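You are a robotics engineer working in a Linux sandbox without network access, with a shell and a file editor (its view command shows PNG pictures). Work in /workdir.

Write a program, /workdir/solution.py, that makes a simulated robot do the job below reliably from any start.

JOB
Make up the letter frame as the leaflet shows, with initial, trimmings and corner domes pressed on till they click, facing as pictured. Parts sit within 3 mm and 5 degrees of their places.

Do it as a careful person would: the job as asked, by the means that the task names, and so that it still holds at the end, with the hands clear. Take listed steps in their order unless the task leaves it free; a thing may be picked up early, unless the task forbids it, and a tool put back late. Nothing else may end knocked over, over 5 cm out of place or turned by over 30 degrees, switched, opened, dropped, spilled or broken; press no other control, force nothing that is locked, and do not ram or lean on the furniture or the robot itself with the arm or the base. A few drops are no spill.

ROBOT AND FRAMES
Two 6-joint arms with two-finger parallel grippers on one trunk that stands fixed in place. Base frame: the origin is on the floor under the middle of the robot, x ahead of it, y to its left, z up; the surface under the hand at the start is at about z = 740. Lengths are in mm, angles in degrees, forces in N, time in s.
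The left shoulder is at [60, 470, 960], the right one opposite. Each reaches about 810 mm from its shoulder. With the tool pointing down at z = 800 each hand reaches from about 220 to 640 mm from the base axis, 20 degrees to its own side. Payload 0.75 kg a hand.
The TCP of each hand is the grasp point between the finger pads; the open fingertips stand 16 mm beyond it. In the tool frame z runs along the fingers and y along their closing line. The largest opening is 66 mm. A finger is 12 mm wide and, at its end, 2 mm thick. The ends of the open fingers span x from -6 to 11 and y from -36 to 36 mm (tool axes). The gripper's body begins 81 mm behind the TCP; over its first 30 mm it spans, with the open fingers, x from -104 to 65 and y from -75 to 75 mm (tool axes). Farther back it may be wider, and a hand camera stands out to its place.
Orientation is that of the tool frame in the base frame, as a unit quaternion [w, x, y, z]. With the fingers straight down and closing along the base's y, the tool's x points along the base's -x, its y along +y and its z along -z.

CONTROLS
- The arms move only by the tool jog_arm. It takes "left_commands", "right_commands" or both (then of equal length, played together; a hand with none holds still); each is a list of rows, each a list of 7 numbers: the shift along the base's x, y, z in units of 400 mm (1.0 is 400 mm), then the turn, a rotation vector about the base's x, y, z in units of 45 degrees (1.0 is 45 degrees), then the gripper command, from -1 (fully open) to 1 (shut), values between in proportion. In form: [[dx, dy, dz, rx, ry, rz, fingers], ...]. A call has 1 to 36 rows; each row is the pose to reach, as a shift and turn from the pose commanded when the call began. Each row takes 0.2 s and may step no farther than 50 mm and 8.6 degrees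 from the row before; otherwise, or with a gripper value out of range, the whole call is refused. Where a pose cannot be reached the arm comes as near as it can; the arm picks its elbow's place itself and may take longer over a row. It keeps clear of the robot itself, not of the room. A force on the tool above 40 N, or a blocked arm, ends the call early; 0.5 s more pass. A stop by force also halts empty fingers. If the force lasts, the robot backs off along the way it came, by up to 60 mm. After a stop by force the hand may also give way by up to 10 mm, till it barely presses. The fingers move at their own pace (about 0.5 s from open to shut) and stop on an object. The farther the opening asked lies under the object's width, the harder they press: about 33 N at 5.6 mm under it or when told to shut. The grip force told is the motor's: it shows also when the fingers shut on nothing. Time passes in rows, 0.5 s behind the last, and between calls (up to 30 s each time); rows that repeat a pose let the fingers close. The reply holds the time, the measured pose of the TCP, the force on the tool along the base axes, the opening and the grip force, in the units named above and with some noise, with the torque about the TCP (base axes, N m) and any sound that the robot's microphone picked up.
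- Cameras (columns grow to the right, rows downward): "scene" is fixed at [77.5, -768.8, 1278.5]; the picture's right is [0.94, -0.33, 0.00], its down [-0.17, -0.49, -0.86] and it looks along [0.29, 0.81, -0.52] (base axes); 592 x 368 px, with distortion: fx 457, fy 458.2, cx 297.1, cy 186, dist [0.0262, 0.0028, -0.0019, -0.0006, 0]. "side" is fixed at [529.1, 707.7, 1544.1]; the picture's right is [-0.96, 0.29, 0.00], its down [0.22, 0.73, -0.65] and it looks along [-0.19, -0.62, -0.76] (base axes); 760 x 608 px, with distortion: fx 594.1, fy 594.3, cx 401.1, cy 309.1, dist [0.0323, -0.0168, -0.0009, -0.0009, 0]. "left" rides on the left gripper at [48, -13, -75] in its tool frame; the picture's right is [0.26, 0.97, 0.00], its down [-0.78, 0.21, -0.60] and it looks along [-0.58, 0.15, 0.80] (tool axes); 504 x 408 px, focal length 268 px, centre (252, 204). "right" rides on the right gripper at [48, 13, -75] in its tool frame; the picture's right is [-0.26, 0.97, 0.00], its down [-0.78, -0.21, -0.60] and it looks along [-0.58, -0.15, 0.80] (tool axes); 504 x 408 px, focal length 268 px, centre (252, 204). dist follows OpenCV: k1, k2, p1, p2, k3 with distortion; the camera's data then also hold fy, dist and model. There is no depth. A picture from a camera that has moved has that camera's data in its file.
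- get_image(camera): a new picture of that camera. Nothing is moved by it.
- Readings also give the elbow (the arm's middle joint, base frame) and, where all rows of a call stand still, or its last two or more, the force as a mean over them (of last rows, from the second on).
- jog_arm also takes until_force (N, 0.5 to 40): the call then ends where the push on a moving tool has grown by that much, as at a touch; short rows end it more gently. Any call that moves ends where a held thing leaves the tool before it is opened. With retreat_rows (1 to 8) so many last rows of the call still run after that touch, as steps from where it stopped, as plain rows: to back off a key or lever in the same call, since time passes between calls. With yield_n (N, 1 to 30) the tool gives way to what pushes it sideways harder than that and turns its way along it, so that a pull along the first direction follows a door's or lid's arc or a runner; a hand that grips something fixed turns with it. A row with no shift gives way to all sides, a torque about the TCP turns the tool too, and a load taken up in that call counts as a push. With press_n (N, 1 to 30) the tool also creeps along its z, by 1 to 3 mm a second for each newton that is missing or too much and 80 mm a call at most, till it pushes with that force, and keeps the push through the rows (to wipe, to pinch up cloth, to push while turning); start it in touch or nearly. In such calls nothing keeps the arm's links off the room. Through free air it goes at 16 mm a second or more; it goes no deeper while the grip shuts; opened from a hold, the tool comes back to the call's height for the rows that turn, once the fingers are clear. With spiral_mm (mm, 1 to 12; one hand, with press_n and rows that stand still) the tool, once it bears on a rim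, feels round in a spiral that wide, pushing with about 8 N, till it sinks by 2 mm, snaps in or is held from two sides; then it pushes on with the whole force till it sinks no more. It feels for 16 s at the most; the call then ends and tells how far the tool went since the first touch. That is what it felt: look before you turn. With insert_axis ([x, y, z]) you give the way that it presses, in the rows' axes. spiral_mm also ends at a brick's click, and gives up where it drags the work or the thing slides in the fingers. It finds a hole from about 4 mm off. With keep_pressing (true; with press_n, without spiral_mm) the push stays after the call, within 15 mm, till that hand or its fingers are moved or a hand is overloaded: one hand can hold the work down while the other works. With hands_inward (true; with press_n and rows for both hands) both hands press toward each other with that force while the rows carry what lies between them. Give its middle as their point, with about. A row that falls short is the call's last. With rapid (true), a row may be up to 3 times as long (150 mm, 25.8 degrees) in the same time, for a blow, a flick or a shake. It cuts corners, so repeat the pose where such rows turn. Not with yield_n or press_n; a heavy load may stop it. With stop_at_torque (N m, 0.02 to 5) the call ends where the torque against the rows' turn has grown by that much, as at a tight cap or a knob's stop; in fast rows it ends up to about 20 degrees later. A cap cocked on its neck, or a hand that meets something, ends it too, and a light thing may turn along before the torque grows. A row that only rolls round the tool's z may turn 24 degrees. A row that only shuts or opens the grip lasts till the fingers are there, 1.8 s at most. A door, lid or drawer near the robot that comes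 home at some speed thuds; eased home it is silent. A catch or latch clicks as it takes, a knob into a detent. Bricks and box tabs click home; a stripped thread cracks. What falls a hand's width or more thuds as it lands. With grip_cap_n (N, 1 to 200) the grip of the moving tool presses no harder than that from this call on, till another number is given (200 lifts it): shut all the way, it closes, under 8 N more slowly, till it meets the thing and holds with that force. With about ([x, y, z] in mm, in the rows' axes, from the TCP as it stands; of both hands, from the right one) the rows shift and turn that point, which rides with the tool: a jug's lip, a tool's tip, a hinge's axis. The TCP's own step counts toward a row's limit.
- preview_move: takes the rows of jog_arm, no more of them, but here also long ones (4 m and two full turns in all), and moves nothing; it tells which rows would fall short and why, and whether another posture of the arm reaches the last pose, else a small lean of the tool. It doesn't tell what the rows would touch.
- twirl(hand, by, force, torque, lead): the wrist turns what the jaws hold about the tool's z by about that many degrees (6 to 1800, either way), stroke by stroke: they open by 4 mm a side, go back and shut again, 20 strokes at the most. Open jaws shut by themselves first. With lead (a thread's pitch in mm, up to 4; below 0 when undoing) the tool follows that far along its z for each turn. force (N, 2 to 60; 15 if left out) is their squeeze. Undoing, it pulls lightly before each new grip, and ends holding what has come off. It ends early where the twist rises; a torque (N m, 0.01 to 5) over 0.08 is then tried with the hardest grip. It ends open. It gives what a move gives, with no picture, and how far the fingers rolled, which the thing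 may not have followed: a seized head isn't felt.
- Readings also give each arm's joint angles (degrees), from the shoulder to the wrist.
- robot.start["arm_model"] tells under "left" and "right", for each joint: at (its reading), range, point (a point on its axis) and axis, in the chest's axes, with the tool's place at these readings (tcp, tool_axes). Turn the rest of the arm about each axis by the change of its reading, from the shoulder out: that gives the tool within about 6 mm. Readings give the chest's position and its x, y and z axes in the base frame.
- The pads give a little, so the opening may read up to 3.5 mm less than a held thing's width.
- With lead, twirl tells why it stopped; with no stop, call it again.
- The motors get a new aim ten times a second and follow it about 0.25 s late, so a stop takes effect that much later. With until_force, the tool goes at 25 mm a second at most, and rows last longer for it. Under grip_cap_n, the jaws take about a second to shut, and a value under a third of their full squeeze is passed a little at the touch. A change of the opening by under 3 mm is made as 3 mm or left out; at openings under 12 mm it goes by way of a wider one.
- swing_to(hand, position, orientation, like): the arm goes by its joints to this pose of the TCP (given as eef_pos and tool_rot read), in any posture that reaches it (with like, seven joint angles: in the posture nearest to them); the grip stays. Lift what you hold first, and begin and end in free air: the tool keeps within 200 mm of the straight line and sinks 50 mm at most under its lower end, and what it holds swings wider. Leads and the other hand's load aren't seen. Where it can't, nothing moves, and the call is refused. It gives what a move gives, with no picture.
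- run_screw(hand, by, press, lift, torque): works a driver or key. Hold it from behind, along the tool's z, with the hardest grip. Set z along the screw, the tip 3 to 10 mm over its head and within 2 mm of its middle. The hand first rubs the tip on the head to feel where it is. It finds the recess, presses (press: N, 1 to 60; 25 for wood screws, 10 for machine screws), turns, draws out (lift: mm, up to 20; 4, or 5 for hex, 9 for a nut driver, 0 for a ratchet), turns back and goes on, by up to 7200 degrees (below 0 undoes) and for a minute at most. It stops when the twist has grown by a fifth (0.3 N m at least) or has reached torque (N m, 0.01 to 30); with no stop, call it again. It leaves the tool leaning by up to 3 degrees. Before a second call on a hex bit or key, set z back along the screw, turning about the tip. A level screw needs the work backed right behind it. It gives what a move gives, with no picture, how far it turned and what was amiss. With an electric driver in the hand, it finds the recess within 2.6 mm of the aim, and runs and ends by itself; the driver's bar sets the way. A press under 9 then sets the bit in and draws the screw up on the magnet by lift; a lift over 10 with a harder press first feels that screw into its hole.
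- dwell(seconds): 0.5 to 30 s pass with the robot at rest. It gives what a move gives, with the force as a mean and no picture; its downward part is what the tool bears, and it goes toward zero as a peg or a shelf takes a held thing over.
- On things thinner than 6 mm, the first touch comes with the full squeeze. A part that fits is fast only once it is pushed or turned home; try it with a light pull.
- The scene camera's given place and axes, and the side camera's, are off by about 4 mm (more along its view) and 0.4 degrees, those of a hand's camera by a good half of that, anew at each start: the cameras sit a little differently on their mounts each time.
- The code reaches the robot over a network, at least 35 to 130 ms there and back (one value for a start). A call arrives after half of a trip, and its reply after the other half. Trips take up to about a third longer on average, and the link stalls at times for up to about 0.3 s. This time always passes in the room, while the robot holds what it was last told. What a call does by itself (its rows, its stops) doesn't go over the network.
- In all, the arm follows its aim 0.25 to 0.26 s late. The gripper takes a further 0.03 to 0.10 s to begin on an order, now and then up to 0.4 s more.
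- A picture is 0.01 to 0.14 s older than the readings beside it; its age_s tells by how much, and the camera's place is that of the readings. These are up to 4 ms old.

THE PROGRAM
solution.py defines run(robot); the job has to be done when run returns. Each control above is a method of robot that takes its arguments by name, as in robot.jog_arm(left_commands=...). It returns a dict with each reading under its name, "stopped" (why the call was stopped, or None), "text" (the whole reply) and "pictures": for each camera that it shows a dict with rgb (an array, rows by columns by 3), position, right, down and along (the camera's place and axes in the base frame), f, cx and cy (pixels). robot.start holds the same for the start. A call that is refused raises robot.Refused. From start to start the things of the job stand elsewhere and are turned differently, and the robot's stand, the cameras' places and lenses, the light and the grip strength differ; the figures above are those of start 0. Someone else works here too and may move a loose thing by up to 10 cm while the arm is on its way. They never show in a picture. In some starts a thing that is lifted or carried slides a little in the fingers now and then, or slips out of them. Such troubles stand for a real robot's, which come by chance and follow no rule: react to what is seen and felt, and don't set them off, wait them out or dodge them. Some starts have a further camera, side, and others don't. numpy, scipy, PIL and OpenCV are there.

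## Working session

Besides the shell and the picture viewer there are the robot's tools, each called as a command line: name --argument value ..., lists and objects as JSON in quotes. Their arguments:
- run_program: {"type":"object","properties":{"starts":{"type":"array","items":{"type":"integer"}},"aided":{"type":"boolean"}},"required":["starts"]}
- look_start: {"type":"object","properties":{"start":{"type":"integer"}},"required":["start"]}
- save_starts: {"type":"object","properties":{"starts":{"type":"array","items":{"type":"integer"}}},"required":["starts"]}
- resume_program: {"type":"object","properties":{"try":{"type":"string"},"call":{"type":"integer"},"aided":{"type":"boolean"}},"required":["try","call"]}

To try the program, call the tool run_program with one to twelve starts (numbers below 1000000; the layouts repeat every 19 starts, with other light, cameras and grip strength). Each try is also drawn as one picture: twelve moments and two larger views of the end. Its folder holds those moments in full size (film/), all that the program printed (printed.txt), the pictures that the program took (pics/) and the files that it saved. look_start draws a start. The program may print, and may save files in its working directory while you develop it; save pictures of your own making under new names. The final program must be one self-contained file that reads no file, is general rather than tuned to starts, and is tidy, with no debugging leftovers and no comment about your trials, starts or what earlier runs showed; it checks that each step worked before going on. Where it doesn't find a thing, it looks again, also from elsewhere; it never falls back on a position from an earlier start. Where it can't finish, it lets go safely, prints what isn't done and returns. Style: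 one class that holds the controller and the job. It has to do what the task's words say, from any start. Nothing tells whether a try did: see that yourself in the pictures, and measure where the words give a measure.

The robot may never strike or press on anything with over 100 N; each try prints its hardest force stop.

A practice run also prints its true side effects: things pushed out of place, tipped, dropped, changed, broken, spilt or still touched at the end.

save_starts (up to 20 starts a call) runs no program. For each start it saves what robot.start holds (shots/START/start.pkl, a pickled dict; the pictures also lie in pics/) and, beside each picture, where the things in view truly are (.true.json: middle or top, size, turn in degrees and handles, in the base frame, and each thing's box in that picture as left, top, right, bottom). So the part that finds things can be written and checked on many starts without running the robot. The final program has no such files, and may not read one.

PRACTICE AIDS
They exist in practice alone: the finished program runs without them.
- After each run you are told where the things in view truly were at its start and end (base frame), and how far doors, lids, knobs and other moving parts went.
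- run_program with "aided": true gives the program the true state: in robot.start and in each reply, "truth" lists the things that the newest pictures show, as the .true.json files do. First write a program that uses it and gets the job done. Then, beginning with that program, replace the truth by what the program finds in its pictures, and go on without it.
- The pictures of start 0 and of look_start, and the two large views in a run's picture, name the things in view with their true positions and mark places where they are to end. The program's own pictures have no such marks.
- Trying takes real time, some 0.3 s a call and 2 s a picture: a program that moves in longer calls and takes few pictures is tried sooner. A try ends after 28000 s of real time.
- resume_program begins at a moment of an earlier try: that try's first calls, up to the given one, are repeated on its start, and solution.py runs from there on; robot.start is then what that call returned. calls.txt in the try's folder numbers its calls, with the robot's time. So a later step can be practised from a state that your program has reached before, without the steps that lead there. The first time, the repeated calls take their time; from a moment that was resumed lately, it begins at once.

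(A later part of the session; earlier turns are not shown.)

```bash
cd /workdir; cat src/b_kit.py; cat src/c_vision.py
```

```text
# ---------------------------------------------------------------- the kit
# Board axes: u to the right and v away from the robot, from the middle of its top face.
# A part's axes are those of the board once it faces as pictured, from the middle of its underside.

def circle(radius, z, u=0., v=0., count=24):
    angles = np.arange(count) * 2 * np.pi / count
    return np.c_[u + radius * np.cos(angles), v + radius * np.sin(angles), z + 0 * angles]


def lathe(*profile, u=0., v=0.):
    return np.vstack([circle(radius, z, u, v) for radius, z in profile])


def ball(radius, z, v=0.):
    return lathe(*[(radius * np.cos(a), z + radius * np.sin(a)) for a in np.radians(range(-60, 90, 20))], v=v)


def level_loop(corners, z):
    return np.c_[np.array(corners, float), np.full(len(corners), z)]


def prism(corners, low, high):
    return np.vstack([level_loop(corners, low), level_loop(corners, high)])


def oblong(left, right, half_width):
    return [(left, -half_width), (right, -half_width), (right, half_width), (left, half_width)]


def shape_of(solids, sheets=(), marks=(), tops=()):
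    """Convex solids and thin sheets make up the silhouette; marks (loops) and tops (solids) lie on it."""
    return Record(solids=list(solids), sheets=list(sheets), marks=list(marks), tops=list(tops))


def rose_shape(radii, heights, bud):
    rim = circle(np.array(radii), np.array(heights), count=len(radii))
    return shape_of([lathe((7.5, 0), (7.5, 8)), lathe(*bud, u=-.5)], [rim])


def moulding_shape(length, lap):
    """A strip with a hole in each half-lapped end; lap gives the heights of those ends."""
    end = length / 2
    steps = np.linspace(22 - end, end - 22, 5)
    body = [prism(oblong(left, right, 11), 0, 12) for left, right in zip(steps, steps[1:])]
    laps = [prism(oblong(side * end, side * (end - 22), 11), *lap) for side in (1, -1)]
    top = end if lap[1] == 12 else end - 22
    holes = [circle(2.8, lap[1], side * (end - 11)) for side in (1, -1)]
    return shape_of(body + laps, marks=[level_loop(oblong(-top, top, 11), 12)] + holes)


LARGE_ROSE = rose_shape(
    [16.6, 15.8, 15.5, 16.3, 16.4, 16.3, 16.6, 16.6, 15, 12.8, 14.6, 15.2, 15.8, 16.1, 16.3, 16.1, 15.3, 13.8, 13.6, 15,
     16.5, 17.6, 18.4, 19, 18.7, 18, 16.1, 15.4, 15.7, 15.7, 15.5, 15.2, 15.1, 14.3, 14, 16.1, 17.2, 17.9, 17.9, 17.3],
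    [13.4, 13.1, 11.8, 10.8, 10.9, 12.5, 14.4, 14.9, 13.9, 12.6, 12.4, 13.3, 13.8, 13.5, 12.9, 12.7, 12.5, 11.9, 11.3, 11.4,
     11.5, 11.7, 12.5, 13.1, 13, 12.9, 12.4, 11.9, 12.8, 14.2, 15.1, 15.2, 15.2, 14.5, 12.3, 11.1, 12.6, 14.2, 14.4, 13.7],
    [(12, 17.3), (5, 21)])
MEDIUM_ROSE = rose_shape(
    [14.4, 15.7, 16.4, 16.4, 16, 15.6, 14.7, 14.8, 16, 16.2, 15.7, 14.7, 13.9, 13.3, 12.2, 12.9, 14.3, 15.3, 16.2, 17,
     17.1, 16.3, 14.9, 12.8, 13.4, 15.4, 16.9, 17.1, 16.6, 16.3, 16.1, 14.7, 13.9, 15.2, 16, 16.3, 16.4, 16.2, 15.2, 13.9],
    [11.1, 11.7, 12.5, 12.9, 12.9, 13, 12.5, 11.1, 11.1, 11.7, 11.9, 11.9, 11.9, 12.1, 11.8, 10.7, 10.6, 11.5, 12.5, 13.3,
     13.8, 13.8, 13.4, 12.6, 11.6, 11.4, 12.1, 12.9, 13.6, 14, 13.9, 13, 11.7, 11.9, 12.5, 12.6, 12.5, 12.3, 12, 11.6],
    [(9.3, 18), (3, 19.5)])
SMALL_ROSE = rose_shape(
    [12.2, 10.9, 12.4, 13.5, 13.9, 13.7, 13.5, 13.4, 13, 11.9, 10.5, 11.7, 13.2, 14.1, 14.3, 14, 13.4, 12.7, 11.9, 12.2,
     13.2, 13.7, 13.9, 13.8, 13.3, 12.4, 13.6, 14.1, 13.8, 13.9, 14.1, 14, 13.7, 12.3, 11.9, 12.9, 13.2, 13.3, 13.3, 13],
    [12.2, 11.8, 11.3, 11.3, 11.3, 11.6, 12.4, 13, 12.7, 11.7, 10.9, 11.1, 12, 12.9, 13.3, 13.6, 13.6, 13.6, 13.2, 12.4,
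     12, 12.2, 12.5, 12.6, 12.4, 12, 11.5, 11.6, 11.6, 11.3, 11.4, 12, 12.4, 11.9, 11, 10.9, 11, 11.2, 11.6, 12],
    [(10, 15.5), (6, 18.5)])
LEAF = np.array([(2, 5.1, 9.4), (5.6, 12.3, 10.3), (10.2, 15.3, 11.1), (16.7, 16.6, 11.9), (21.9, 17.1, 12.5),
                 (19.5, 10.3, 11.6), (16.5, 5.5, 11.4), (19.9, 4.5, 13.2)])
SPRIG = shape_of([lathe((7.4, 0), (7.4, 9)), ball(5.7, 12.2)],
                 [np.vstack([LEAF, (27.4, 0, 14.7), LEAF[::-1] * [1, -1, 1]])], tops=[ball(5.7, 12.2)])
WING, *PEARLS = [np.c_[loop, 9.8 + .32 * np.array(loop)[:, 0]] for loop in [
    [(3, 5.3), (5.3, 10.1), (9.7, 12.8), (13.7, 14.3), (17.3, 14.2), (19.3, 12.2), (19.3, 9.4), (17.6, 5.8), (13.7, 2.8),
     (8.4, -.4), (11.6, -3.8), (14.1, -7.4), (13.9, -10.6), (11.5, -12.2), (8, -11.4), (4.3, -9), (3.1, -6.1)],
    *[circle(1.1, 0, u, v)[:, :2] for u, v in ((12.4, 11.1), (15.8, 11.6), (16.3, 8), (10.9, -9))]]]
BUTTERFLY = shape_of([lathe((7.3, 0), (7.3, 9)), np.vstack([ball(2.3, 11.1, 12.5), ball(1.5, 11.1, -10.1)])],
                     [WING, WING * [-1, 1, 1]], [loop * [side, 1, 1] for loop in [WING] + PEARLS for side in (1, -1)])
BEAD_TOP = 11.8
BEAD = shape_of([lathe((8.7, 0), (8.8, 10.3), (7.6, BEAD_TOP))])
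DOME = shape_of([lathe((8, 0), (8, 8), (7, 10.5), (4.1, 12.2), (1, 13))])
CARD = shape_of([prism(oblong(-29, 29, 42), 0, 4)], marks=[circle(2.4, 4, -15, v) for v in (22, -22)])
K_ARM = np.array([(-7.4, 0), (-1.6, 0), (23.7, 34), (5, 34), (-7.4, 17)])
INITIAL = shape_of([prism(part, 0, 12) for part in (oblong(-23.7, -7.4, 34), K_ARM, K_ARM * [1, -1])])
LETTER_PRINTS = """
|                     |                     |    .....            |
|    .+++             |                     |    .###+.    .++.   |
|    .##+             |                     |     +##+      ++.   |
|    .##+             |     ......+++.      |     .##+      +.    |
|    .##+             |    ...    .+#++     |      ###.    .+     |
|    .##+             |    ..      +###.    |      +##+    +.     |
|    .##+             |            .###.    |      +##+   .+      |
|    .##+             |            .###.    |      .###.  +.      |
|    .##+     .+..    |            .###.    |      .###. .+       |
|    .##+     .+.     |            .###.    |       +##+ ..       |
|    .##+     ..      |      ......+###.    |       .###++        |
|    .##+    ..       |    .+++.   .###.    |       .+###.        |
|    .##+   ..        |   .##+.    .###.    |        +##+         |
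|    .##+  .++        |   +##+     .###.    |        .##.         |
|    .##+..+##.       |  .###+     .###+    |         #+          |
|    .###+..##+.      |  .###+     .###+    |         +.          |
|    .##+.  .##+      |  .###+     .###+    |        ..           |
|    .+#+    +##.     |   +###.    .###+    |        +.           |
|    .##+    .##+     |   .+##+.....+##+.   |  .    ..            |
|    .##+     +##+    |    ..++..   .....   |  +.  ..             |
|    .+#+.    +##+.   |                     |  .+++.              |
|     ....    .....   |                     |                     |
|                     |                     |                     |"""    # in cells of 0.5 mm
LETTERS = {letter: np.float32([[' .+#'.index(cell) for cell in row.split('|')[column]]
                               for row in LETTER_PRINTS.splitlines()[1:]]) for column, letter in enumerate('kay', 1)}


def kind_of(name, shape, tint, leeway, grips, **traits):
    """A sort of part. A grip is a spot (u, v), its width, its headings, its tilts and a toll.

    The tint is its colour against the board's green, within a leeway. It looks the same after a
    turn by its period, is gripped with the fingertips so far over its underside (clearance), with
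    at most this squeeze, and is pressed at its crown. The pegs that take it stand so high.
    """
    corners = np.vstack(shape.solids + shape.sheets)
    usual = dict(period=360, clearance=2., squeeze=22, clicks=True, peg=7, letter=None, leans=[0],
                 crown=(0, 0, corners[:, 2].max()), size=2 * norm(corners[:, :2], axis=1).max())
    return Record(name=name, shape=shape, corners=corners, tint=np.array(tint), leeway=np.array(leeway),
                  grips=grips, **{**usual, **traits})


ALL_ROUND, TILTS = range(0, 360, 10), range(-25, 61, 5)


def round_kind(name, shape, width, tint, leeway, **traits):
    return kind_of(name, shape, tint, leeway, [((0, 0), width, ALL_ROUND, TILTS, 0)], **traits)


def moulding_kind(name, length, lap):
    grips = [((u, 0), 22, (0, 180), TILTS, 0) for u in np.linspace(-.3, .3, 7) * length]
    return kind_of(name, moulding_shape(length, lap), (.115, .57, .03), (.035, .045, .4), grips,
                   period=180, clicks=False, peg=19 - lap[0], leans=range(-24, 25, 4))


KINDS = {kind.name: kind for kind in [
    kind_of('card', CARD, (.615, -.335, -.15), (.08, .15, .35),
            [((0, v), 58, (90, 270), TILTS, 0) for v in range(-30, 31, 15)],
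            clearance=-1., squeeze=12, clicks=False, peg=11),
    kind_of('initial', INITIAL, (.53, .215, -.54), (.12, .1, .35),
            [((-10.5, 0), 26, (90, 270), TILTS, 0)], crown=(-15, 0, 12)),
    moulding_kind('long moulding', 230, (0, 6)),
    moulding_kind('short moulding', 180, (6, 12)),
    kind_of('butterfly', BUTTERFLY, (.71, -.39, -.5), (.1, .25, .35),
            [((0, 1.5), 26, (0, 180), TILTS, 0), ((0, 1.5), 38.5, (90, 270), TILTS, 2)], crown=(0, 0, 13)),
    kind_of('leaf sprig', SPRIG, (-.075, -.105, -.31), (.05, .08, .3),
            [((-2, 0), 14, [0], range(15, 61, 5), 0), ((-2.9, -.8), 14, [15], range(30, 61, 5), 4),
             ((-2.9, .8), 14, [-15], range(30, 61, 5), 4)]),
    round_kind('small rose', SMALL_ROSE, 22, (-.28, .445, -.67), (.15, .08, .5)),
    round_kind('medium rose', MEDIUM_ROSE, 24.5, (.6, .575, -.6), (.17, .08, .5)),
    round_kind('large rose', LARGE_ROSE, 27, (.28, .24, -.25), (.07, .12, .4)),
    round_kind('blue bead', BEAD, 17, (-.085, .735, -.08), (.08, .08, .35), letter='y'),
    round_kind('white bead', BEAD, 17, (.2, .475, .22), (.06, .08, .25), letter='a'),
    round_kind('yellow bead', BEAD, 17, (.39, -.4, .1), (.1, .3, .25), letter='k'),
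    round_kind('corner dome', DOME, 15.5, (.43, -.33, -.3), (.12, .3, .5), period=0)]}

# The leaflet's steps: each part's place (u, v, height, turn) on the board.
STEPS = [('card', 0, 18, 0, 0), ('initial', 0, 18, 4, 0),
         ('yellow bead', -30, -47, 0, 0), ('white bead', 0, -47, 0, 0), ('blue bead', 30, -47, 0, 0),
         ('large rose', 67, 43, 0, 0), ('small rose', 50, 8, 0, 0), ('medium rose', 74, -19, 0, 0),
         ('small rose', -52, -4, 0, 0), ('large rose', -67, -43, 0, 0),
         ('butterfly', -62, 40, 0, 0), ('leaf sprig', 59, -50, 0, 0),
         ('long moulding', 0, 79, 0, 0), ('long moulding', 0, -79, 0, 0),
         ('short moulding', -104, 0, 0, 90), ('short moulding', 104, 0, 0, 90),
         *[('corner dome', u, v, 12, 0) for v in (79, -79) for u in (-104, 104)]]
TABLE_TOP, TRAY_FLOOR, BOARD_TOP, RISER_TOP = 740., 744., 748., 750.
BOARD_SIZE = (230, 180)
PEGS = np.array([(u, v, 4) for _, u, v, _, _ in STEPS[2:12]] + [(-15, 40, 5.9), (-15, -4, 5.9)])    # their middles
PINS = [(u, v) for _, u, v, _, _ in STEPS[-4:]]
TRAY = kind_of('tray', shape_of([prism(oblong(-115, 115, 125), 0, 0)]), (.245, .585, -.76), (.05, .06, .35), [],
               period=180)
TRAY_RIM = shape_of([prism(oblong(-126, 126, 136), 0, 9)])
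RISER = shape_of([prism(oblong(-20, 20, 32), -10, -2)])
BOARD = shape_of([prism(oblong(-115, 115, 90), -8, 0)])
HOLDERS = shape_of([prism(np.sign(pin) * np.array(oblong(88, 134, 23)) + [0, 1.08 * pin[1]], -8, -1) for pin in PINS])
BACKGROUNDS = np.array([(0, 0, 0), (.165, .505, -.15), TRAY.tint])    # tints of board, table and tray
CARRY_HEIGHT = 44    # over the board; clears everything that lies on the table
MAP_CORNER, MAP_SIZE = np.array([150., -700.]), np.array([640, 1400])


def peg_shape(u, v, height, radius=2.):
    return shape_of([lathe((radius, 0), (radius, height - radius), (.3 * radius, height), u=u, v=v)])


def joined(shapes, poses):
    return shape_of(*[[moved(pose, piece) for shape, pose in zip(shapes, poses) for piece in getattr(shape, sort)]
                      for sort in ('solids', 'sheets', 'marks', 'tops')])


# Offsets, along and across the hand's heading, at which a hole is felt for.
SEARCH = [(0, 0), (2.2, 0), (-2.2, 0), (0, 2.2), (0, -2.2), (4, 0), (-4, 0)]

# ---------------------------------------------------------------- pictures

def make_view(picture, pose=None, mount=None, opening=None):
    """A picture with its camera; for a hand camera, also where the fingers hide the scene."""
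    if pose is None:
        pose = shift(*picture['position'])
        pose[:3, :3] = np.array([picture[axis] for axis in ('right', 'down', 'along')]).T
    light = cv2.GaussianBlur(np.float32(picture['rgb'] / 255) ** 2.2, (0, 0), .6)
    view = Record(light=light, image=255 * light ** (1 / 2.2), pose=pose, focal=picture['f'],
                  centre=np.array([picture['cx'], picture['cy']]) - .5,
                  clear=np.zeros(light.shape[:2], np.uint8))
    view.clear[2:-2, 2:-2] = 1
    if mount is not None:
        mounted = Record(**{**vars(view), 'pose': mount})
        for side in (1, -1):
            points = finger_points(opening, side)
            for piece in (points[:-12], points[-18:]):
                hull = cv2.convexHull(np.int32(project(mounted, piece).round()))
                cv2.fillConvexPoly(view.clear, hull, 0)
                cv2.polylines(view.clear, [hull], True, 0, 5)
    return view


def project(view, points):
    local = (points - view.pose[..., None, :3, 3]) @ view.pose[..., :3, :3]
    return local[..., :2] / np.maximum(local[..., 2:], 2) * view.focal + view.centre


def on_plane(view, pixels, height):
    rays = np.c_[(pixels - view.centre) / view.focal, np.ones(len(pixels))] @ view.pose[:3, :3].T
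    return view.pose[:3, 3] + rays * (height - view.pose[2, 3]) / np.minimum(rays[:, 2:], -1e-3)


def sample(image, pixels):
    pixels = np.float32(pixels)
    values = cv2.remap(image, pixels[None] if pixels.ndim == 2 else pixels, None, cv2.INTER_LINEAR)
    return values[0] if pixels.ndim == 2 else values


def overhead(view, corner, cells, pitch):
    """The picture laid on a level plane, rows along x and columns along y, and what shows of it."""
    grid = np.moveaxis(np.mgrid[:cells[0], :cells[1], :1][..., 0], 0, -1) * pitch + corner
    pixels = project(view, grid)
    return sample(view.image, pixels), sample(view.clear, pixels) > 0


def greenness(image):
    """Hardly changed by shade, or by warm or cool light."""
    return np.log(image + 4) @ [-1, 2, -1]


def board_in(view):
    """Pose of the green patch that is most like the board in size, and how far off that size is."""
    corner, pitch = np.array([200, -450, BOARD_TOP]), 3.
    image, shown = overhead(view, corner, (200, 300), pitch)
    green = cv2.morphologyEx(np.uint8((greenness(image) > .4) & shown), cv2.MORPH_OPEN, np.ones((3, 3)))
    best = (np.inf, None)
    for outline in cv2.findContours(green, cv2.RETR_EXTERNAL, cv2.CHAIN_APPROX_NONE)[0]:
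        middle, size, angle = cv2.minAreaRect(outline[:, 0, ::-1].astype(np.float32))
        misfit = abs(np.sort(size)[::-1] * pitch / BOARD_SIZE - 1).sum()
        misfit += abs(cv2.contourArea(outline) * pitch ** 2 / np.prod(BOARD_SIZE) - 1)
        if misfit < best[0]:
            x, y = corner[:2] + np.array(middle) * pitch
            best = (misfit, flat(x, y, BOARD_TOP, wrapped(angle, 90) - 90))
    return best


def peg_spots(view):
    """Middles of the small wooden spots that lie wholly on green."""
    red = np.log((view.image[..., 0] + 4) / (view.image[..., 1] + 4))
    around = (cv2.medianBlur(np.uint8(np.clip(128 + 200 * red, 0, 255)), 31) - 128.) / 200
    green = greenness(view.image) > .35
    count, labels, boxes, _ = cv2.connectedComponentsWithStats(np.uint8(red - around > .17))
    spots = []
    for label, (x, y, width, height, area) in enumerate(boxes):
        box = np.s_[y - 3:y + height + 3, x - 3:x + width + 3]
        if not (10 < area < 500 and area > .4 * width * height and min(x, y) >= 3
                and view.clear[box].all()):
            continue
        spot = np.uint8(labels[box] == label)
        near, inner, outer = (cv2.dilate(spot, np.ones((size, size))) for size in (3, 5, 7))
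        ring = outer > inner
        low, high = np.median(red[box][ring]), np.percentile(red[box][spot > 0], 70)
        if green[box][ring].mean() > .95 and red[box][ring].max() < low + .6 * (high - low):
            weight = np.clip(((red[box] - low) / (high - low) - .2) / .6, 0, 1) * near
            spots.append((np.mgrid[box] * weight).sum((1, 2))[::-1] / weight.sum())
    return np.array(spots).reshape(-1, 2)


def match_pegs(view, board, doubt):
    """Pairs the spots with the pegs by their pattern; gives peg numbers and pixels."""
    pixels = peg_spots(view)
    seen = on_plane(view, pixels, board[2, 3] + 4)[:, :2] @ [1, 1j]
    known = moved(board, PEGS)[:, :2] @ [1, 1j]
    pairs = np.argwhere(abs(seen[:, None] - known) < doubt)
    best, numbers, good = 0, np.zeros(len(seen), int), np.zeros(len(seen), bool)
    for (i, a), (j, b) in product(pairs, pairs):
        scale = (known[a] - known[b]) / (seen[i] - seen[j]) if i < j else 0
        if abs(scale - 1) < .3:
            gaps = abs((known[a] + scale * (seen - seen[i]))[:, None] - known)
            score = np.maximum(0, 1 - gaps.min(1) / 8).sum()
            if score > best:
                best, numbers, good = score, gaps.argmin(1), gaps.min(1) < 8
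    return numbers[good], pixels[good]



def outlines(view, shape, pose):
    """Closed loops of model points that together bound a shape's silhouette."""
    hulls = [cv2.convexHull(np.float32(project(view, moved(pose, solid))), returnPoints=False)[:, 0]
             for solid in shape.solids]
    return [solid[hull] for solid, hull in zip(shape.solids, hulls)] + shape.sheets


def silhouette(view, shape, pose):
    mask = np.zeros_like(view.clear)
    for loop in outlines(view, shape, pose):
        cv2.fillPoly(mask, [np.int32(16 * project(view, moved(pose, loop)))], 1, shift=4)
    return mask


def contour(view, shape, pose):
    """Model points where the picture should have an edge, and the edges' normals there."""
    mask, bounds, result = silhouette(view, shape, pose), outlines(view, shape, pose), []
    for number, loop in enumerate(bounds + shape.marks + outlines(view, shape_of(shape.tops), pose)):
        loop = np.vstack([loop, loop[0]])
        way = np.r_[0, np.cumsum(norm(np.diff(loop, axis=0), axis=1))]
        stations = np.linspace(0, way[-1], int(way[-1]) + 2)
        points = np.stack([np.interp(stations, way, column) for column in loop.T], -1)
        tangents = np.diff(project(view, moved(pose, points)), axis=0)
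        normals = tangents[:, ::-1] * [1, -1] / (norm(tangents, axis=1, keepdims=True) + 1e-9)
        points = np.stack([np.interp(stations[1:] - stations[1] / 2, way, column) for column in loop.T], -1)
        pixels = project(view, moved(pose, points))
        inner = sample(mask, pixels + 1.8 * normals) & sample(mask, pixels - 1.8 * normals)
        shown = (sample(view.clear, pixels) > 0) & ((inner == 0) | (number >= len(bounds)))
        result.append(np.c_[points, normals][shown])
    return np.hsplit(np.vstack(result), [3])


def colour_change(ratios):
    """Size of a relative change, in which hue counts for more than shade."""
    shade = ratios.mean(-1)
    return np.hypot(shade, 3 * norm(ratios - shade[..., None], axis=-1))


def edges_across(view, pixels, normals, reach):
    """Places and weights of the changes of colour along the normals through some pixels."""
    offsets = np.arange(-reach - 1, reach + 1.1, .5)
    line = pixels[:, None] + normals[:, None] * offsets[:, None]
    beside = .8 * normals[:, None, ::-1] * [1, -1]
    profile = sample(view.light, line + beside) + sample(view.light, line - beside)
    change = profile[:, 2:] - profile[:, :-2]
    strength = colour_change(change / (profile.mean(1, keepdims=True) + .01))
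    contrast = colour_change(change / (profile[:, 2:] + profile[:, :-2] + .02))
    before, here, after = strength[:, :-2], strength[:, 1:-1], strength[:, 2:]
    peak = (here >= before) & (here > after) & (sample(view.clear, line)[:, 2:-2] > 0)
    places = offsets[2:-2] + peak * .25 * (after - before) / (2 * here - before - after + 1e-9)
    return places, peak * (contrast ** 2 / (contrast ** 2 + .1 ** 2))[:, 1:-1]


def fit_outline(view, shape, pose, spread, frame=None, blurs=(4, 3, 2, 1.3, .9, .7)):
    """Moves a shape onto the picture's edges; gives its pose and the share of its outline found.

    The spread tells how far it may shift and turn along the axes of a frame, or along its own.
    """
    frame = pose if frame is None else frame
    relative, step, spread = inverse(frame) @ pose, np.zeros(6), np.array(spread, float)
    for blur in blurs:
        poses = np.array([frame @ screw(step + probe) @ relative for probe in .1 * np.eye(7, 6, -1)])
        points, normals = contour(view, shape, poses[0])
        if len(points) < 12:
            return pose, 0.
        pixels = project(view, moved(poses, points))
        rates = ((pixels[1:] - pixels[0]) * normals).sum(-1).T / .1 * spread
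        places, weights = edges_across(view, pixels[0], normals, np.ceil(2.5 * blur))
        change = np.zeros(6)
        for _ in range(3):
            likely = weights * np.exp(-.5 * ((places - (rates @ change)[:, None]) / blur) ** 2)
            trust = 3 / (1 + len(points) / 100) / (likely.sum(1) + .15)
            change = np.linalg.solve(rates.T * (trust * likely.sum(1)) @ rates + np.eye(6),
                                     rates.T @ (trust * (likely * places).sum(1)) - step / spread)
        step = step + change * spread
    return frame @ screw(step) @ relative, likely.max(1).mean()


def fingertips_in(views, mount):
    """Pixels of both open fingertips, from pictures in which only the dark fingers stay the same."""
    still = np.percentile([view.light[..., 1] for view in views], 80, 0)
    mounted, pixels = Record(**{**vars(views[0]), 'pose': mount}), []
    for side, tip in zip((1, -1), OPEN_TIPS):
        blade = shape_of([finger_points(FULL_OPENING, side)[:-12]])
        guess = project(mounted, tip[None])[0]
        mounted.clear = cv2.circle(np.zeros_like(mounted.clear), np.int32(guess), 30, 1, -1)
        bright = np.median(still[mounted.clear > silhouette(mounted, blade, np.eye(4))])
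        mounted.light = np.float32(np.clip(still / bright, .3, .75))[..., None].repeat(3, -1)
        pose, score = fit_outline(mounted, blade, np.eye(4), [9, 9, .01, .01, .01, .01], shift(*tip),
                                  (6, 4, 3, 2, 2, 1.3, .9, .7))
        pixels.append(project(mounted, moved(pose, tip[None]))[0] if score > .5 else guess)
    return np.array(pixels)


def tints_of(image, green):
    """Red and blue against green, and brightness, each set against the board's colour."""
    return (np.log(image + 4) - np.log(green + 4)) @ np.array([[1, 0, 0], [-1, -1, 1], [0, 1, 0]])


def balanced(tints, shown):
    """Takes out a picture's own exposure and cast, going by the board, table and tray in it."""
    gaps = (tints[shown][::7, None] - BACKGROUNDS).reshape(-1, 3)
    gaps = gaps[norm(gaps * [1, 1, .12], axis=1) < .07]
    return tints - np.median(gaps, 0) if len(gaps) > 50 else tints


def likeness(tints, kind):
    return np.exp(-.5 * (((tints - kind.tint) / kind.leeway) ** 2).sum(-1))


def mosaic(views, corner, cells, pitch):
    """Tints of the table from above, each cell from the view that shows it best."""
    best, tints = np.zeros(cells), np.full((*cells, 3), 9.)
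    grid = np.moveaxis(np.mgrid[:cells[0], :cells[1]], 0, -1) * pitch + corner
    for view in views:
        image, shown = overhead(view, np.r_[corner, BOARD_TOP + 6], cells, pitch)
        height = view.pose[2, 3] - BOARD_TOP
        quality = shown * height / (height ** 2 + ((grid - view.pose[:2, 3]) ** 2).sum(-1))
        tints[quality > best] = balanced(tints_of(image, view.green), shown)[quality > best]
        best = np.maximum(best, quality)
    return Record(tints=tints, corner=corner, pitch=pitch, grid=grid, free=np.ones(cells, np.float32))


def paint(chart, corner, pitch, shape, pose, value=None):
    """Draws a shape from above on a chart of the table, with a value or else with its height."""
    pieces = [moved(pose, piece) for piece in shape.solids + shape.sheets]
    for number in np.argsort([piece[:, 2].max() for piece in pieces]):
        cells = np.int32(16 * (pieces[number][:, 1::-1] - corner[::-1]) / pitch)
        outline = cv2.convexHull(cells) if number < len(shape.solids) else cells
        cv2.fillPoly(chart, [outline], pieces[number][:, 2].max() if value is None else value, shift=4)


def best_match(chart, kind, prior=1.):
    """Where a patch of a kind's colour and outline stands out most: its score, x, y and yaw."""
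    like = np.float32(np.minimum(1.4 * likeness(chart.tints, kind), 1)) * chart.free
    half, best = int((kind.size / 2 + 12) / chart.pitch), (-1, 0, 0, 0)
    all_round = kind.grips and kind.grips[0][2] is ALL_ROUND
    for yaw in [0] if all_round else np.arange(0, kind.period, min(20, 600 / kind.size)):
        inside = np.zeros((2 * half + 1,) * 2, np.uint8)
        paint(inside, np.full(2, -half * chart.pitch), chart.pitch, kind.shape, turn(2, yaw), 1)
        distance = cv2.distanceTransform(1 - inside, cv2.DIST_L2, 3) * chart.pitch
        ring = (distance > 3) & (distance < 10)
        scores = cv2.filter2D(like, -1, inside / inside.sum() - ring / ring.sum(), borderType=cv2.BORDER_CONSTANT)
        scores = scores * prior
        cell = np.unravel_index(scores.argmax(), scores.shape)
        best = max(best, (scores[cell], *(chart.corner + chart.pitch * np.array(cell)), yaw))
    return best


def strike_out(chart, shape, pose):
    taken = np.zeros_like(chart.free)
    paint(taken, chart.corner, chart.pitch, shape, pose, 1)
    chart.free *= 1 - cv2.dilate(taken, np.ones((5, 5)))


def read_letter(view, kind, pose):
    """Shifts and turns a bead's pose so that it lies under its letter; also gives a score up to 1."""
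    rows, columns = np.mgrid[-44:45, -44:45] / 4
    face = np.stack([columns, -rows, np.full_like(rows, BEAD_TOP)], -1)
    shades = np.log(sample(view.image, project(view, moved(pose, face))).sum(-1) + 10)
    ink = cv2.morphologyEx(shades, cv2.MORPH_BLACKHAT, cv2.getStructuringElement(cv2.MORPH_ELLIPSE, (13, 13)))
    best = (-1, 0, 0, 0)
    for yaw in range(360):
        warp = cv2.getRotationMatrix2D((10, 11), yaw, 2) + [[0, 0, 16], [0, 0, 15]]
        template = cv2.warpAffine(LETTERS[kind.letter], warp, (53, 53))
        _, match, _, (column, row) = cv2.minMaxLoc(cv2.matchTemplate(ink, template, cv2.TM_CCOEFF_NORMED))
        best = max(best, (match, (column - 18) / 4, (18 - row) / 4, yaw))
    match, u, v, yaw = best
    return pose @ flat(u, v, 0, yaw), 3 * match - 2


def locate(view, kind, pose, spread, frame=None):
    """Sharpens a part's pose by its letter or else by its outline; also gives a score up to 1."""
    if kind.letter:
        return read_letter(view, kind, pose)
    starts = shift([0, 1.5, -1.5, 0, 0], [0, 0, 0, 1.5, -1.5]) @ pose
    return max((fit_outline(view, kind.shape, start, spread, frame) for start in starts), key=lambda fit: fit[1])


def apart(view, shape, pose, other):
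    """By how many pixels the outlines of a shape in two poses differ."""
    points, normals = contour(view, shape, pose)
    gaps = ((project(view, moved(other, points)) - project(view, moved(pose, points))) * normals).sum(1)
    return np.percentile(abs(gaps), 85) if len(gaps) else 0.


def measure(view, kind, pose):
    """Fits a lying part whose place is known roughly and whose facing may be unknown."""
    starts = [pose]
    if kind.name == 'card':
        starts = [pose @ flat(0, 0, z, yaw) for z in (0, RISER_TOP - TABLE_TOP) for yaw in (0, 180)]
    elif 'rose' in kind.name:
        starts = [pose @ turn(2, yaw) for yaw in range(0, 360, 18)]
    fits = [(*fit_outline(view, kind.shape, start, [5, 5, 1, .3, .3, 12]), start[2, 3]) for start in starts]
    pose, score, level = max(fits, key=lambda fit: fit[1])
    if kind.letter:
        pose, score = read_letter(view, kind, pose)
    return flat(*pose[:2, 3], level, yaw_of(pose)), score
```

```bash
cd /workdir; cat src/d_motion.py
```

```text
class FrameMaker:
    """Drives both arms, keeps track of the parts and does the job."""

    TRIES = 10    # picks for one step

    def __init__(self, robot):
        self.robot = robot
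        self.now = robot.start
        self.errors = {hand: np.zeros(30) for hand in HANDS}
        self.aim = {hand: self.readings(hand) for hand in HANDS}
        self.drag = {hand: np.zeros(6) for hand in HANDS}
        self.opening = {hand: FULL_OPENING for hand in HANDS}
        self.green = {hand: None for hand in HANDS}
        self.open_view = {}
        self.active = None
        self.board = flat(500, 0, BOARD_TOP, -90)
        self.tray = self.riser = None
        self.right_limit = -np.inf
        self.sightings = []
        self.fingertips = {}
        self.parts = []
        self.held = None
        self.clicks = 0

    # ------------------------------------------------------------ moving the arms

    def readings(self, hand):
        """The joint angles, sharpened with the reading of the tool's pose."""
        joints = np.array(self.now[f'{hand}_joint angles'])[[0, 1, 3, 4, 5, 6]] * JOINT_SIGNS[hand]
        read = shift(*self.now[f'{hand}_eef_pos'])
        read[:3, :3] = Rotation.from_quat(np.roll(self.now[f'{hand}_tool_rot'], -1)).as_matrix()
        pose, rates = forward(hand, joints), jacobian(hand, joints)
        rows = np.vstack([np.radians(rates[:3]) / .07, rates[3:] / .08, np.eye(6) / .05])
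        gaps = np.r_[(read - pose)[:3, 3] / .07, rotation_between(pose, read) / .08, np.zeros(6)]
        return joints + np.linalg.lstsq(rows, gaps, rcond=None)[0]

    def tool(self, hand, joints=None):
        """Where the tool truly is now, or would be at these readings."""
        joints = self.readings(hand) if joints is None else joints
        return forward(hand, joints + joint_error(hand, joints, self.errors[hand]))

    def joints_for(self, hand, pose):
        """The readings at which the tool truly has this pose."""
        joints, errors = backward(hand, pose), self.errors[hand]
        return joints - joint_error(hand, joints - joint_error(hand, joints, errors), errors)

    def note(self, reply):
        self.now = reply
        heard = ' '.join(line for line in reply['text'].splitlines() if line.startswith('heard'))
        self.clicks += 'snap' in heard or 'click' in heard

    def swing(self, hand, joints):
        """Sets the command outright; rows can only move it from where it stands."""
        pose = forward(hand, joints)
        quaternion = np.roll(Rotation.from_matrix(pose[:3, :3]).as_quat(), 1)
        like = np.insert(joints * JOINT_SIGNS[hand], 2, 0)
        self.note(self.robot.swing_to(hand=hand, position=pose[:3, 3].tolist(),
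                                      orientation=quaternion.tolist(), like=like.tolist()))
        self.aim[hand] = np.array(joints, float)

    def play(self, hand, path, opening=None, **options):
        """Commands the joints along a path; raises if the robot stops on the way."""
        if opening is not None:
            self.opening[hand] = float(np.clip(opening, 0, FULL_OPENING))
        steps, last = [], self.aim[hand]
        for joints in path:
            before, after = forward(hand, last), forward(hand, joints)
            count = int(max(norm((after - before)[:3, 3]) / 40, norm(rotation_between(before, after)) / 7,
                            abs(joints - last).max() / 7)) + 1
            steps.extend(np.linspace(last, joints, count + 1)[1:])
            last = joints
        for first in range(0, len(steps), 36):
            chunk = np.array(steps[first:first + 36])
            origin, poses = forward(hand, self.aim[hand]), forward(hand, chunk)
            rows = np.c_[(poses - origin)[:, :3, 3] / 400, rotation_between(origin, poses) / 45,
                         np.full(len(chunk), 1 - 2 * self.opening[hand] / FULL_OPENING)]
            self.note(self.robot.jog_arm(**{f'{hand}_commands': rows.tolist()}, **options))
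            self.aim[hand] = chunk[-1]
            if self.now['stopped']:
                self.aim[hand] = self.readings(hand)
                raise InterruptedError(f"the {hand} arm was stopped: {self.now['stopped']}")

    def set_fingers(self, hand, opening, **options):
        self.play(hand, [self.aim[hand]] * 6, opening, **options)

    def floor_for_travel(self, points):
        """Least height for a travelling hand: over the table, the robot's stand and the next kit."""
        stand = np.clip(2 * (215 - points[..., 0]), 0, 65)
        neighbour = np.clip(2 * (self.right_limit + 25 - points[..., 1]), 0, 50)
        return self.board[2, 3] + CARRY_HEIGHT + np.maximum(stand, neighbour)

    def past_leaflet(self, points):
        """How far points lie beyond a plane in front of the leaflet, which leans back."""
        return points[..., 0] - self.board[0, 3] - 115 - .47 * (points[..., 2] - self.board[2, 3] + 8)

    def travel(self, hand, pose, opening=None):
        """Goes by the joints to a pose in free air, lifted and drawn back wherever it must be."""
        if self.active not in (None, hand):
            self.park(self.active)
        self.active = hand
        start, end = self.readings(hand), self.joints_for(hand, pose)
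        path = np.linspace(start, end, int(abs(end - start).max() / 3.5) + 2)
        points = hand_points(hand, FULL_OPENING)
        if self.held and self.held.hand == hand:
            points = np.vstack([points, moved(self.held.pose, self.held.part.kind.corners)])
        for _ in range(3):
            world = moved(self.tool(hand, path), points)
            detour = np.c_[-np.maximum(self.past_leaflet(world).max(1), 0), np.zeros(len(path)),
                           np.maximum((self.floor_for_travel(world) - world[..., 2]).max(1), 0)]
            path[:, :3] = arm_joints(hand, joint_frames(hand, path)[4][:, :3, 3] + detour)
        path = np.vstack([path, end, end])
        self.play(hand, path + play_of_joints(hand, path)[0], opening)
        middle, width = play_of_joints(hand, end)
        if (abs(self.readings(hand) - end) > width + 1).any():
            self.swing(hand, end + middle)

    def glide(self, hand, pose, step=15, opening=None):
        """Goes straight to a pose nearby, leading each joint by its friction."""
        start, joints = self.tool(hand), self.readings(hand)
        offset, rotation = (pose - start)[:3, 3], rotation_between(start, pose)
        count = int(max(norm(offset) / step, norm(rotation) / 5)) + 1
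        path = []
        for share in np.arange(1, count + 1) / count:
            between = screw(np.r_[0, 0, 0, rotation * share]) @ start
            between[:3, 3] = start[:3, 3] + offset * share
            target = self.joints_for(hand, between)
            self.drag[hand] = np.clip((target - joints) * count / .1, -1, 1)
            middle, width = play_of_joints(hand, target)
            lead = middle + self.drag[hand] * width
            path += [target + lead] if path else [joints + lead, target + lead]
            joints = target
        self.play(hand, path + path[-1:], opening)

    def rise(self, hand, height, step=8):
        self.glide(hand, shift(z=height) @ self.tool(hand), step)

    def nudge(self, hand, step):
        """Turns joints by a small step, first taking up the friction of those that reverse."""
        drag, width = np.sign(step), play_of_joints(hand, self.aim[hand])[1]
        self.play(hand, [self.aim[hand] + step + (drag - self.drag[hand]) * width] * 2)
        self.drag[hand] = drag

    def settle(self, hand, point, goal, tolerance, headroom=0):
        """Brings a tool point to a goal or, with headroom, on to the shoulder's arc above it."""
        for _ in range(12):
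            rates = np.radians(jacobian(hand, self.readings(hand), point)[:3, :3])
            level = rates - np.outer(rates[:, 1], rates[2] / rates[2, 1])
            gap = goal - spot_of(self.tool(hand), point)
            aside = norm(gap - rates[:, 1] * gap[2] / rates[2, 1])
            if aside < tolerance and (headroom or abs(gap[2]) < .7):
                break
            step = np.clip(np.linalg.solve(rates, gap), -2, 2)
            step[norm(level * step, axis=0) < .6 * tolerance] = 0
            climb = gap[2] - rates[2, 2] * step[2]
            if headroom:
                climb = climb + headroom + 1.5 if -climb < headroom else 0
            step[1] = climb / rates[2, 1] if abs(climb) > .5 else 0
            self.nudge(hand, np.r_[.85 * step, 0, 0, 0])
        return aside

    def lower_onto(self, hand, pose, point):
        """Brings the tool down to a pose with one of its points exactly in place; the shoulder goes last."""
        goal = spot_of(pose, point)
        outward = (goal - SHOULDER[hand])[:2]
        self.glide(hand, shift(z=9) @ pose, 8)
        self.glide(hand, shift(*1.5 * outward / norm(outward), 5) @ pose, 4)
        self.settle(hand, point, goal, .4, headroom=2)
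        rate = np.radians(jacobian(hand, self.readings(hand), point)[2, 1])
        self.nudge(hand, np.array([0, (goal - spot_of(self.tool(hand), point))[2] / rate, 0, 0, 0, 0]))

    def bear_down(self, hand, point, forces, floor):
        """Pushes a tool point straight down with each force in turn, following what gives way.

        A force is given with the height that the point must have come under before it is used.
        Ends at a click or at the floor, eases off, and gives the height that was reached.
        """
        rest, clicks, top = self.aim[hand], self.clicks, spot_of(self.tool(hand), point)[2]
        rates = jacobian(hand, self.readings(hand), point)
        down = np.degrees(np.linalg.solve(rates, [0, 0, -1, 0, 0, 0]))
        lead = (np.clip(down / .02, -1, 1) - self.drag[hand]) * play_of_joints(hand, rest)[1]

        def command(force):
            sunk = max(top - height, 0)
            return rest + down * sunk + lead * min(sunk / 3, 1) - force * rates[2] / STIFFNESS

        height = top
        for force, entry in forces:
            moving = height < entry
            while moving and self.clicks == clicks and height > floor and self.now[f'{hand}_ft_force'][2] < 35:
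                self.play(hand, [command(force)] * 2)
                before, height = height, spot_of(self.tool(hand), point)[2]
                moving = before - height > .6
        self.play(hand, [command(0), command(-4)])
        return height

    def park(self, hand):
        self.travel(hand, shift(290, 400 * SIDE[hand], 900) @ pointing(-10 * SIDE[hand], 0))
        self.active = None

    def look(self, hand):
        """A picture from the hand's camera, taken once the arm has come to rest."""
        for _ in range(8):
            before = self.readings(hand)
            self.note(self.robot.dwell(seconds=.5))
            if abs(self.readings(hand) - before).max() < .15:
                break
        picture = self.robot.get_image(camera=hand)['pictures'][hand]
        mount = camera_mount(hand, self.errors[hand])
        view = make_view(picture, self.tool(hand) @ mount, mount, self.now[f'{hand}_gripper_width'])
        view.green = self.green[hand]
        return view

    # ------------------------------------------------------------ calibration

    def find_board(self):
        """Finds the board roughly, with a fixed camera or else from above with a hand."""
        found = []
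        for camera in self.robot.start['pictures']:
            if camera not in HANDS:
                found.append(board_in(make_view(self.robot.get_image(camera=camera)['pictures'][camera])))
        for hand, x in product(HANDS, (440, 360, 500)):
            if found and min(misfit for misfit, _ in found) < .3:
                break
            self.travel(hand, shift(x, 100 * SIDE[hand], 950) @ pointing(-45 * SIDE[hand], 0))
            found.append(board_in(self.look(hand)))
            self.park(hand)
        misfit, board = min(found, key=lambda pair: pair[0])
        if misfit > 1:
            raise RuntimeError('the board was not found')
        self.board = board

    def calibration_poses(self, hand, view):
        """Poses that show many pegs, each as unlike those before it as can be; the highest first."""
        x, y, z, heading, tilt = np.array(list(product(
            range(-150, 31, 45), range(-60, 151, 42), (55, 100), range(-180, 180, 20), (0, 20, 40)))).T
        middle = self.board[:3, 3]
        poses = shift(middle[0] + x, middle[1] + y * SIDE[hand], middle[2] + z) @ pointing(heading, tilt)
        joints = backward(hand, poses)
        world = moved(poses, hand_points(hand, FULL_OPENING))
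        free = (self.past_leaflet(world).max(1) < -20) & (world[..., 2] > self.floor_for_travel(world)).all(1)
        cameras = Record(**{**vars(view), 'pose': poses @ CAMERA_MOUNT[hand]})
        pegs = moved(self.board, PEGS)
        rays = cameras.pose[:, None, :3, 3] - pegs
        shown = sample(cv2.erode(view.clear, np.ones((15, 15))), project(cameras, pegs)) > 0
        shown = (shown & (rays[..., 2] > .42 * norm(rays, axis=-1))).sum(1)
        usable = free & (strain(joints) < 2) & (shown >= 7)
        poses, joints = poses[usable], joints[usable] * [2, 2, 1, .7, 1, .7]
        chosen = np.argmax((shown + z / 20 - tilt / 10)[usable])
        distance = np.full(len(poses), np.inf)
        while distance[chosen] > 0:
            yield poses[chosen]
            distance = np.minimum(distance, norm(joints - joints[chosen], axis=1))
            chosen = distance.argmax()

    def calibrate(self, hand):
        """Learns an arm's joint errors and its camera's mount from pictures of the pegs."""
        self.open_view[hand], good, greens, views = self.look(hand), 0, [], []
        for tries, pose in enumerate(self.calibration_poses(hand, self.open_view[hand])):
            if good >= 12 or tries >= 26:
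                break
            self.travel(hand, pose)
            view = self.look(hand)
            views.append(view)
            numbers, pixels = match_pegs(view, self.board, 60 if good < 3 else 25)
            if len(set(numbers)) >= (5 if good else 7):
                self.sightings.append(Record(hand=hand, joints=self.readings(hand), numbers=numbers,
                                             pixels=pixels, focal=view.focal, centre=view.centre))
                self.adjust_calibration()
                good = sum(seen.hand == hand for seen in self.sightings)
                felt = project(view, moved(self.board, np.vstack([circle(30, 0), circle(60, 0)])))
                greens.extend(sample(view.image, felt)[sample(view.clear, felt) > 0])
        if good < 6:
            raise RuntimeError(f'the {hand} camera does not make out the pegs')
        self.green[hand] = np.median(greens, 0)
        for _ in range(2):
            self.fingertips[hand] = Record(pixels=fingertips_in(views, camera_mount(hand, self.errors[hand])),
                                           focal=view.focal, centre=view.centre)
            self.adjust_calibration()

    def adjust_calibration(self):
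        """Fits both arms and the board to all sightings; drops one that doesn't agree."""
        x, y, z = self.board[:3, 3]
        start = np.r_[self.errors['left'], self.errors['right'], x, y, z, yaw_of(self.board)]

        def misses(values):
            pegs, result = moved(flat(*values[60:]), PEGS), {}
            for hand, errors in zip(HANDS, values[:60].reshape(2, 30)):
                own = [index for index, seen in enumerate(self.sightings) if seen.hand == hand]
                joints = np.reshape([self.sightings[index].joints for index in own], (-1, 6))
                for index, pose in zip(own, camera_pose(hand, joints, errors)):
                    seen = self.sightings[index]
                    result[index] = project(Record(pose=pose, **vars(seen)), pegs[seen.numbers]) - seen.pixels
            return [result[index].ravel() for index in sorted(result)]

        def residuals(values, softness):
            miss = np.concatenate(misses(values)) / .35
            errors = dict(zip(HANDS, values[:60].reshape(2, 30)))
            tips = [project(Record(pose=camera_mount(hand, errors[hand]), **vars(seen)), OPEN_TIPS) - seen.pixels
                    for hand, seen in self.fingertips.items()]
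            return np.r_[miss / (1 + softness * miss ** 2) ** .25, np.ravel(tips) / .25,
                         values[:60] / np.tile(ERROR_SPREAD, 2), (values[62] - BOARD_TOP) / .3]

        values = least_squares(residuals, start, args=(0,), max_nfev=6).x
        values = least_squares(residuals, values, args=(.25,), max_nfev=12).x
        misfits = [np.percentile(abs(miss), 70) for miss in misses(values)]
        if max(misfits) > 2.5:
            del self.sightings[int(np.argmax(misfits))]
            values = least_squares(residuals, start, args=(.25,)).x if self.sightings else start
        self.errors = dict(zip(HANDS, values[:60].reshape(2, 30)))
        self.board = flat(*values[60:])

    def prepare(self):
        for hand in HANDS:
            pose = shift(290, 400 * SIDE[hand], 940) @ pointing(-10 * SIDE[hand], 0)
            self.swing(hand, backward(hand, pose))
        self.find_board()
        for hand in HANDS:
            self.calibrate(hand)
```

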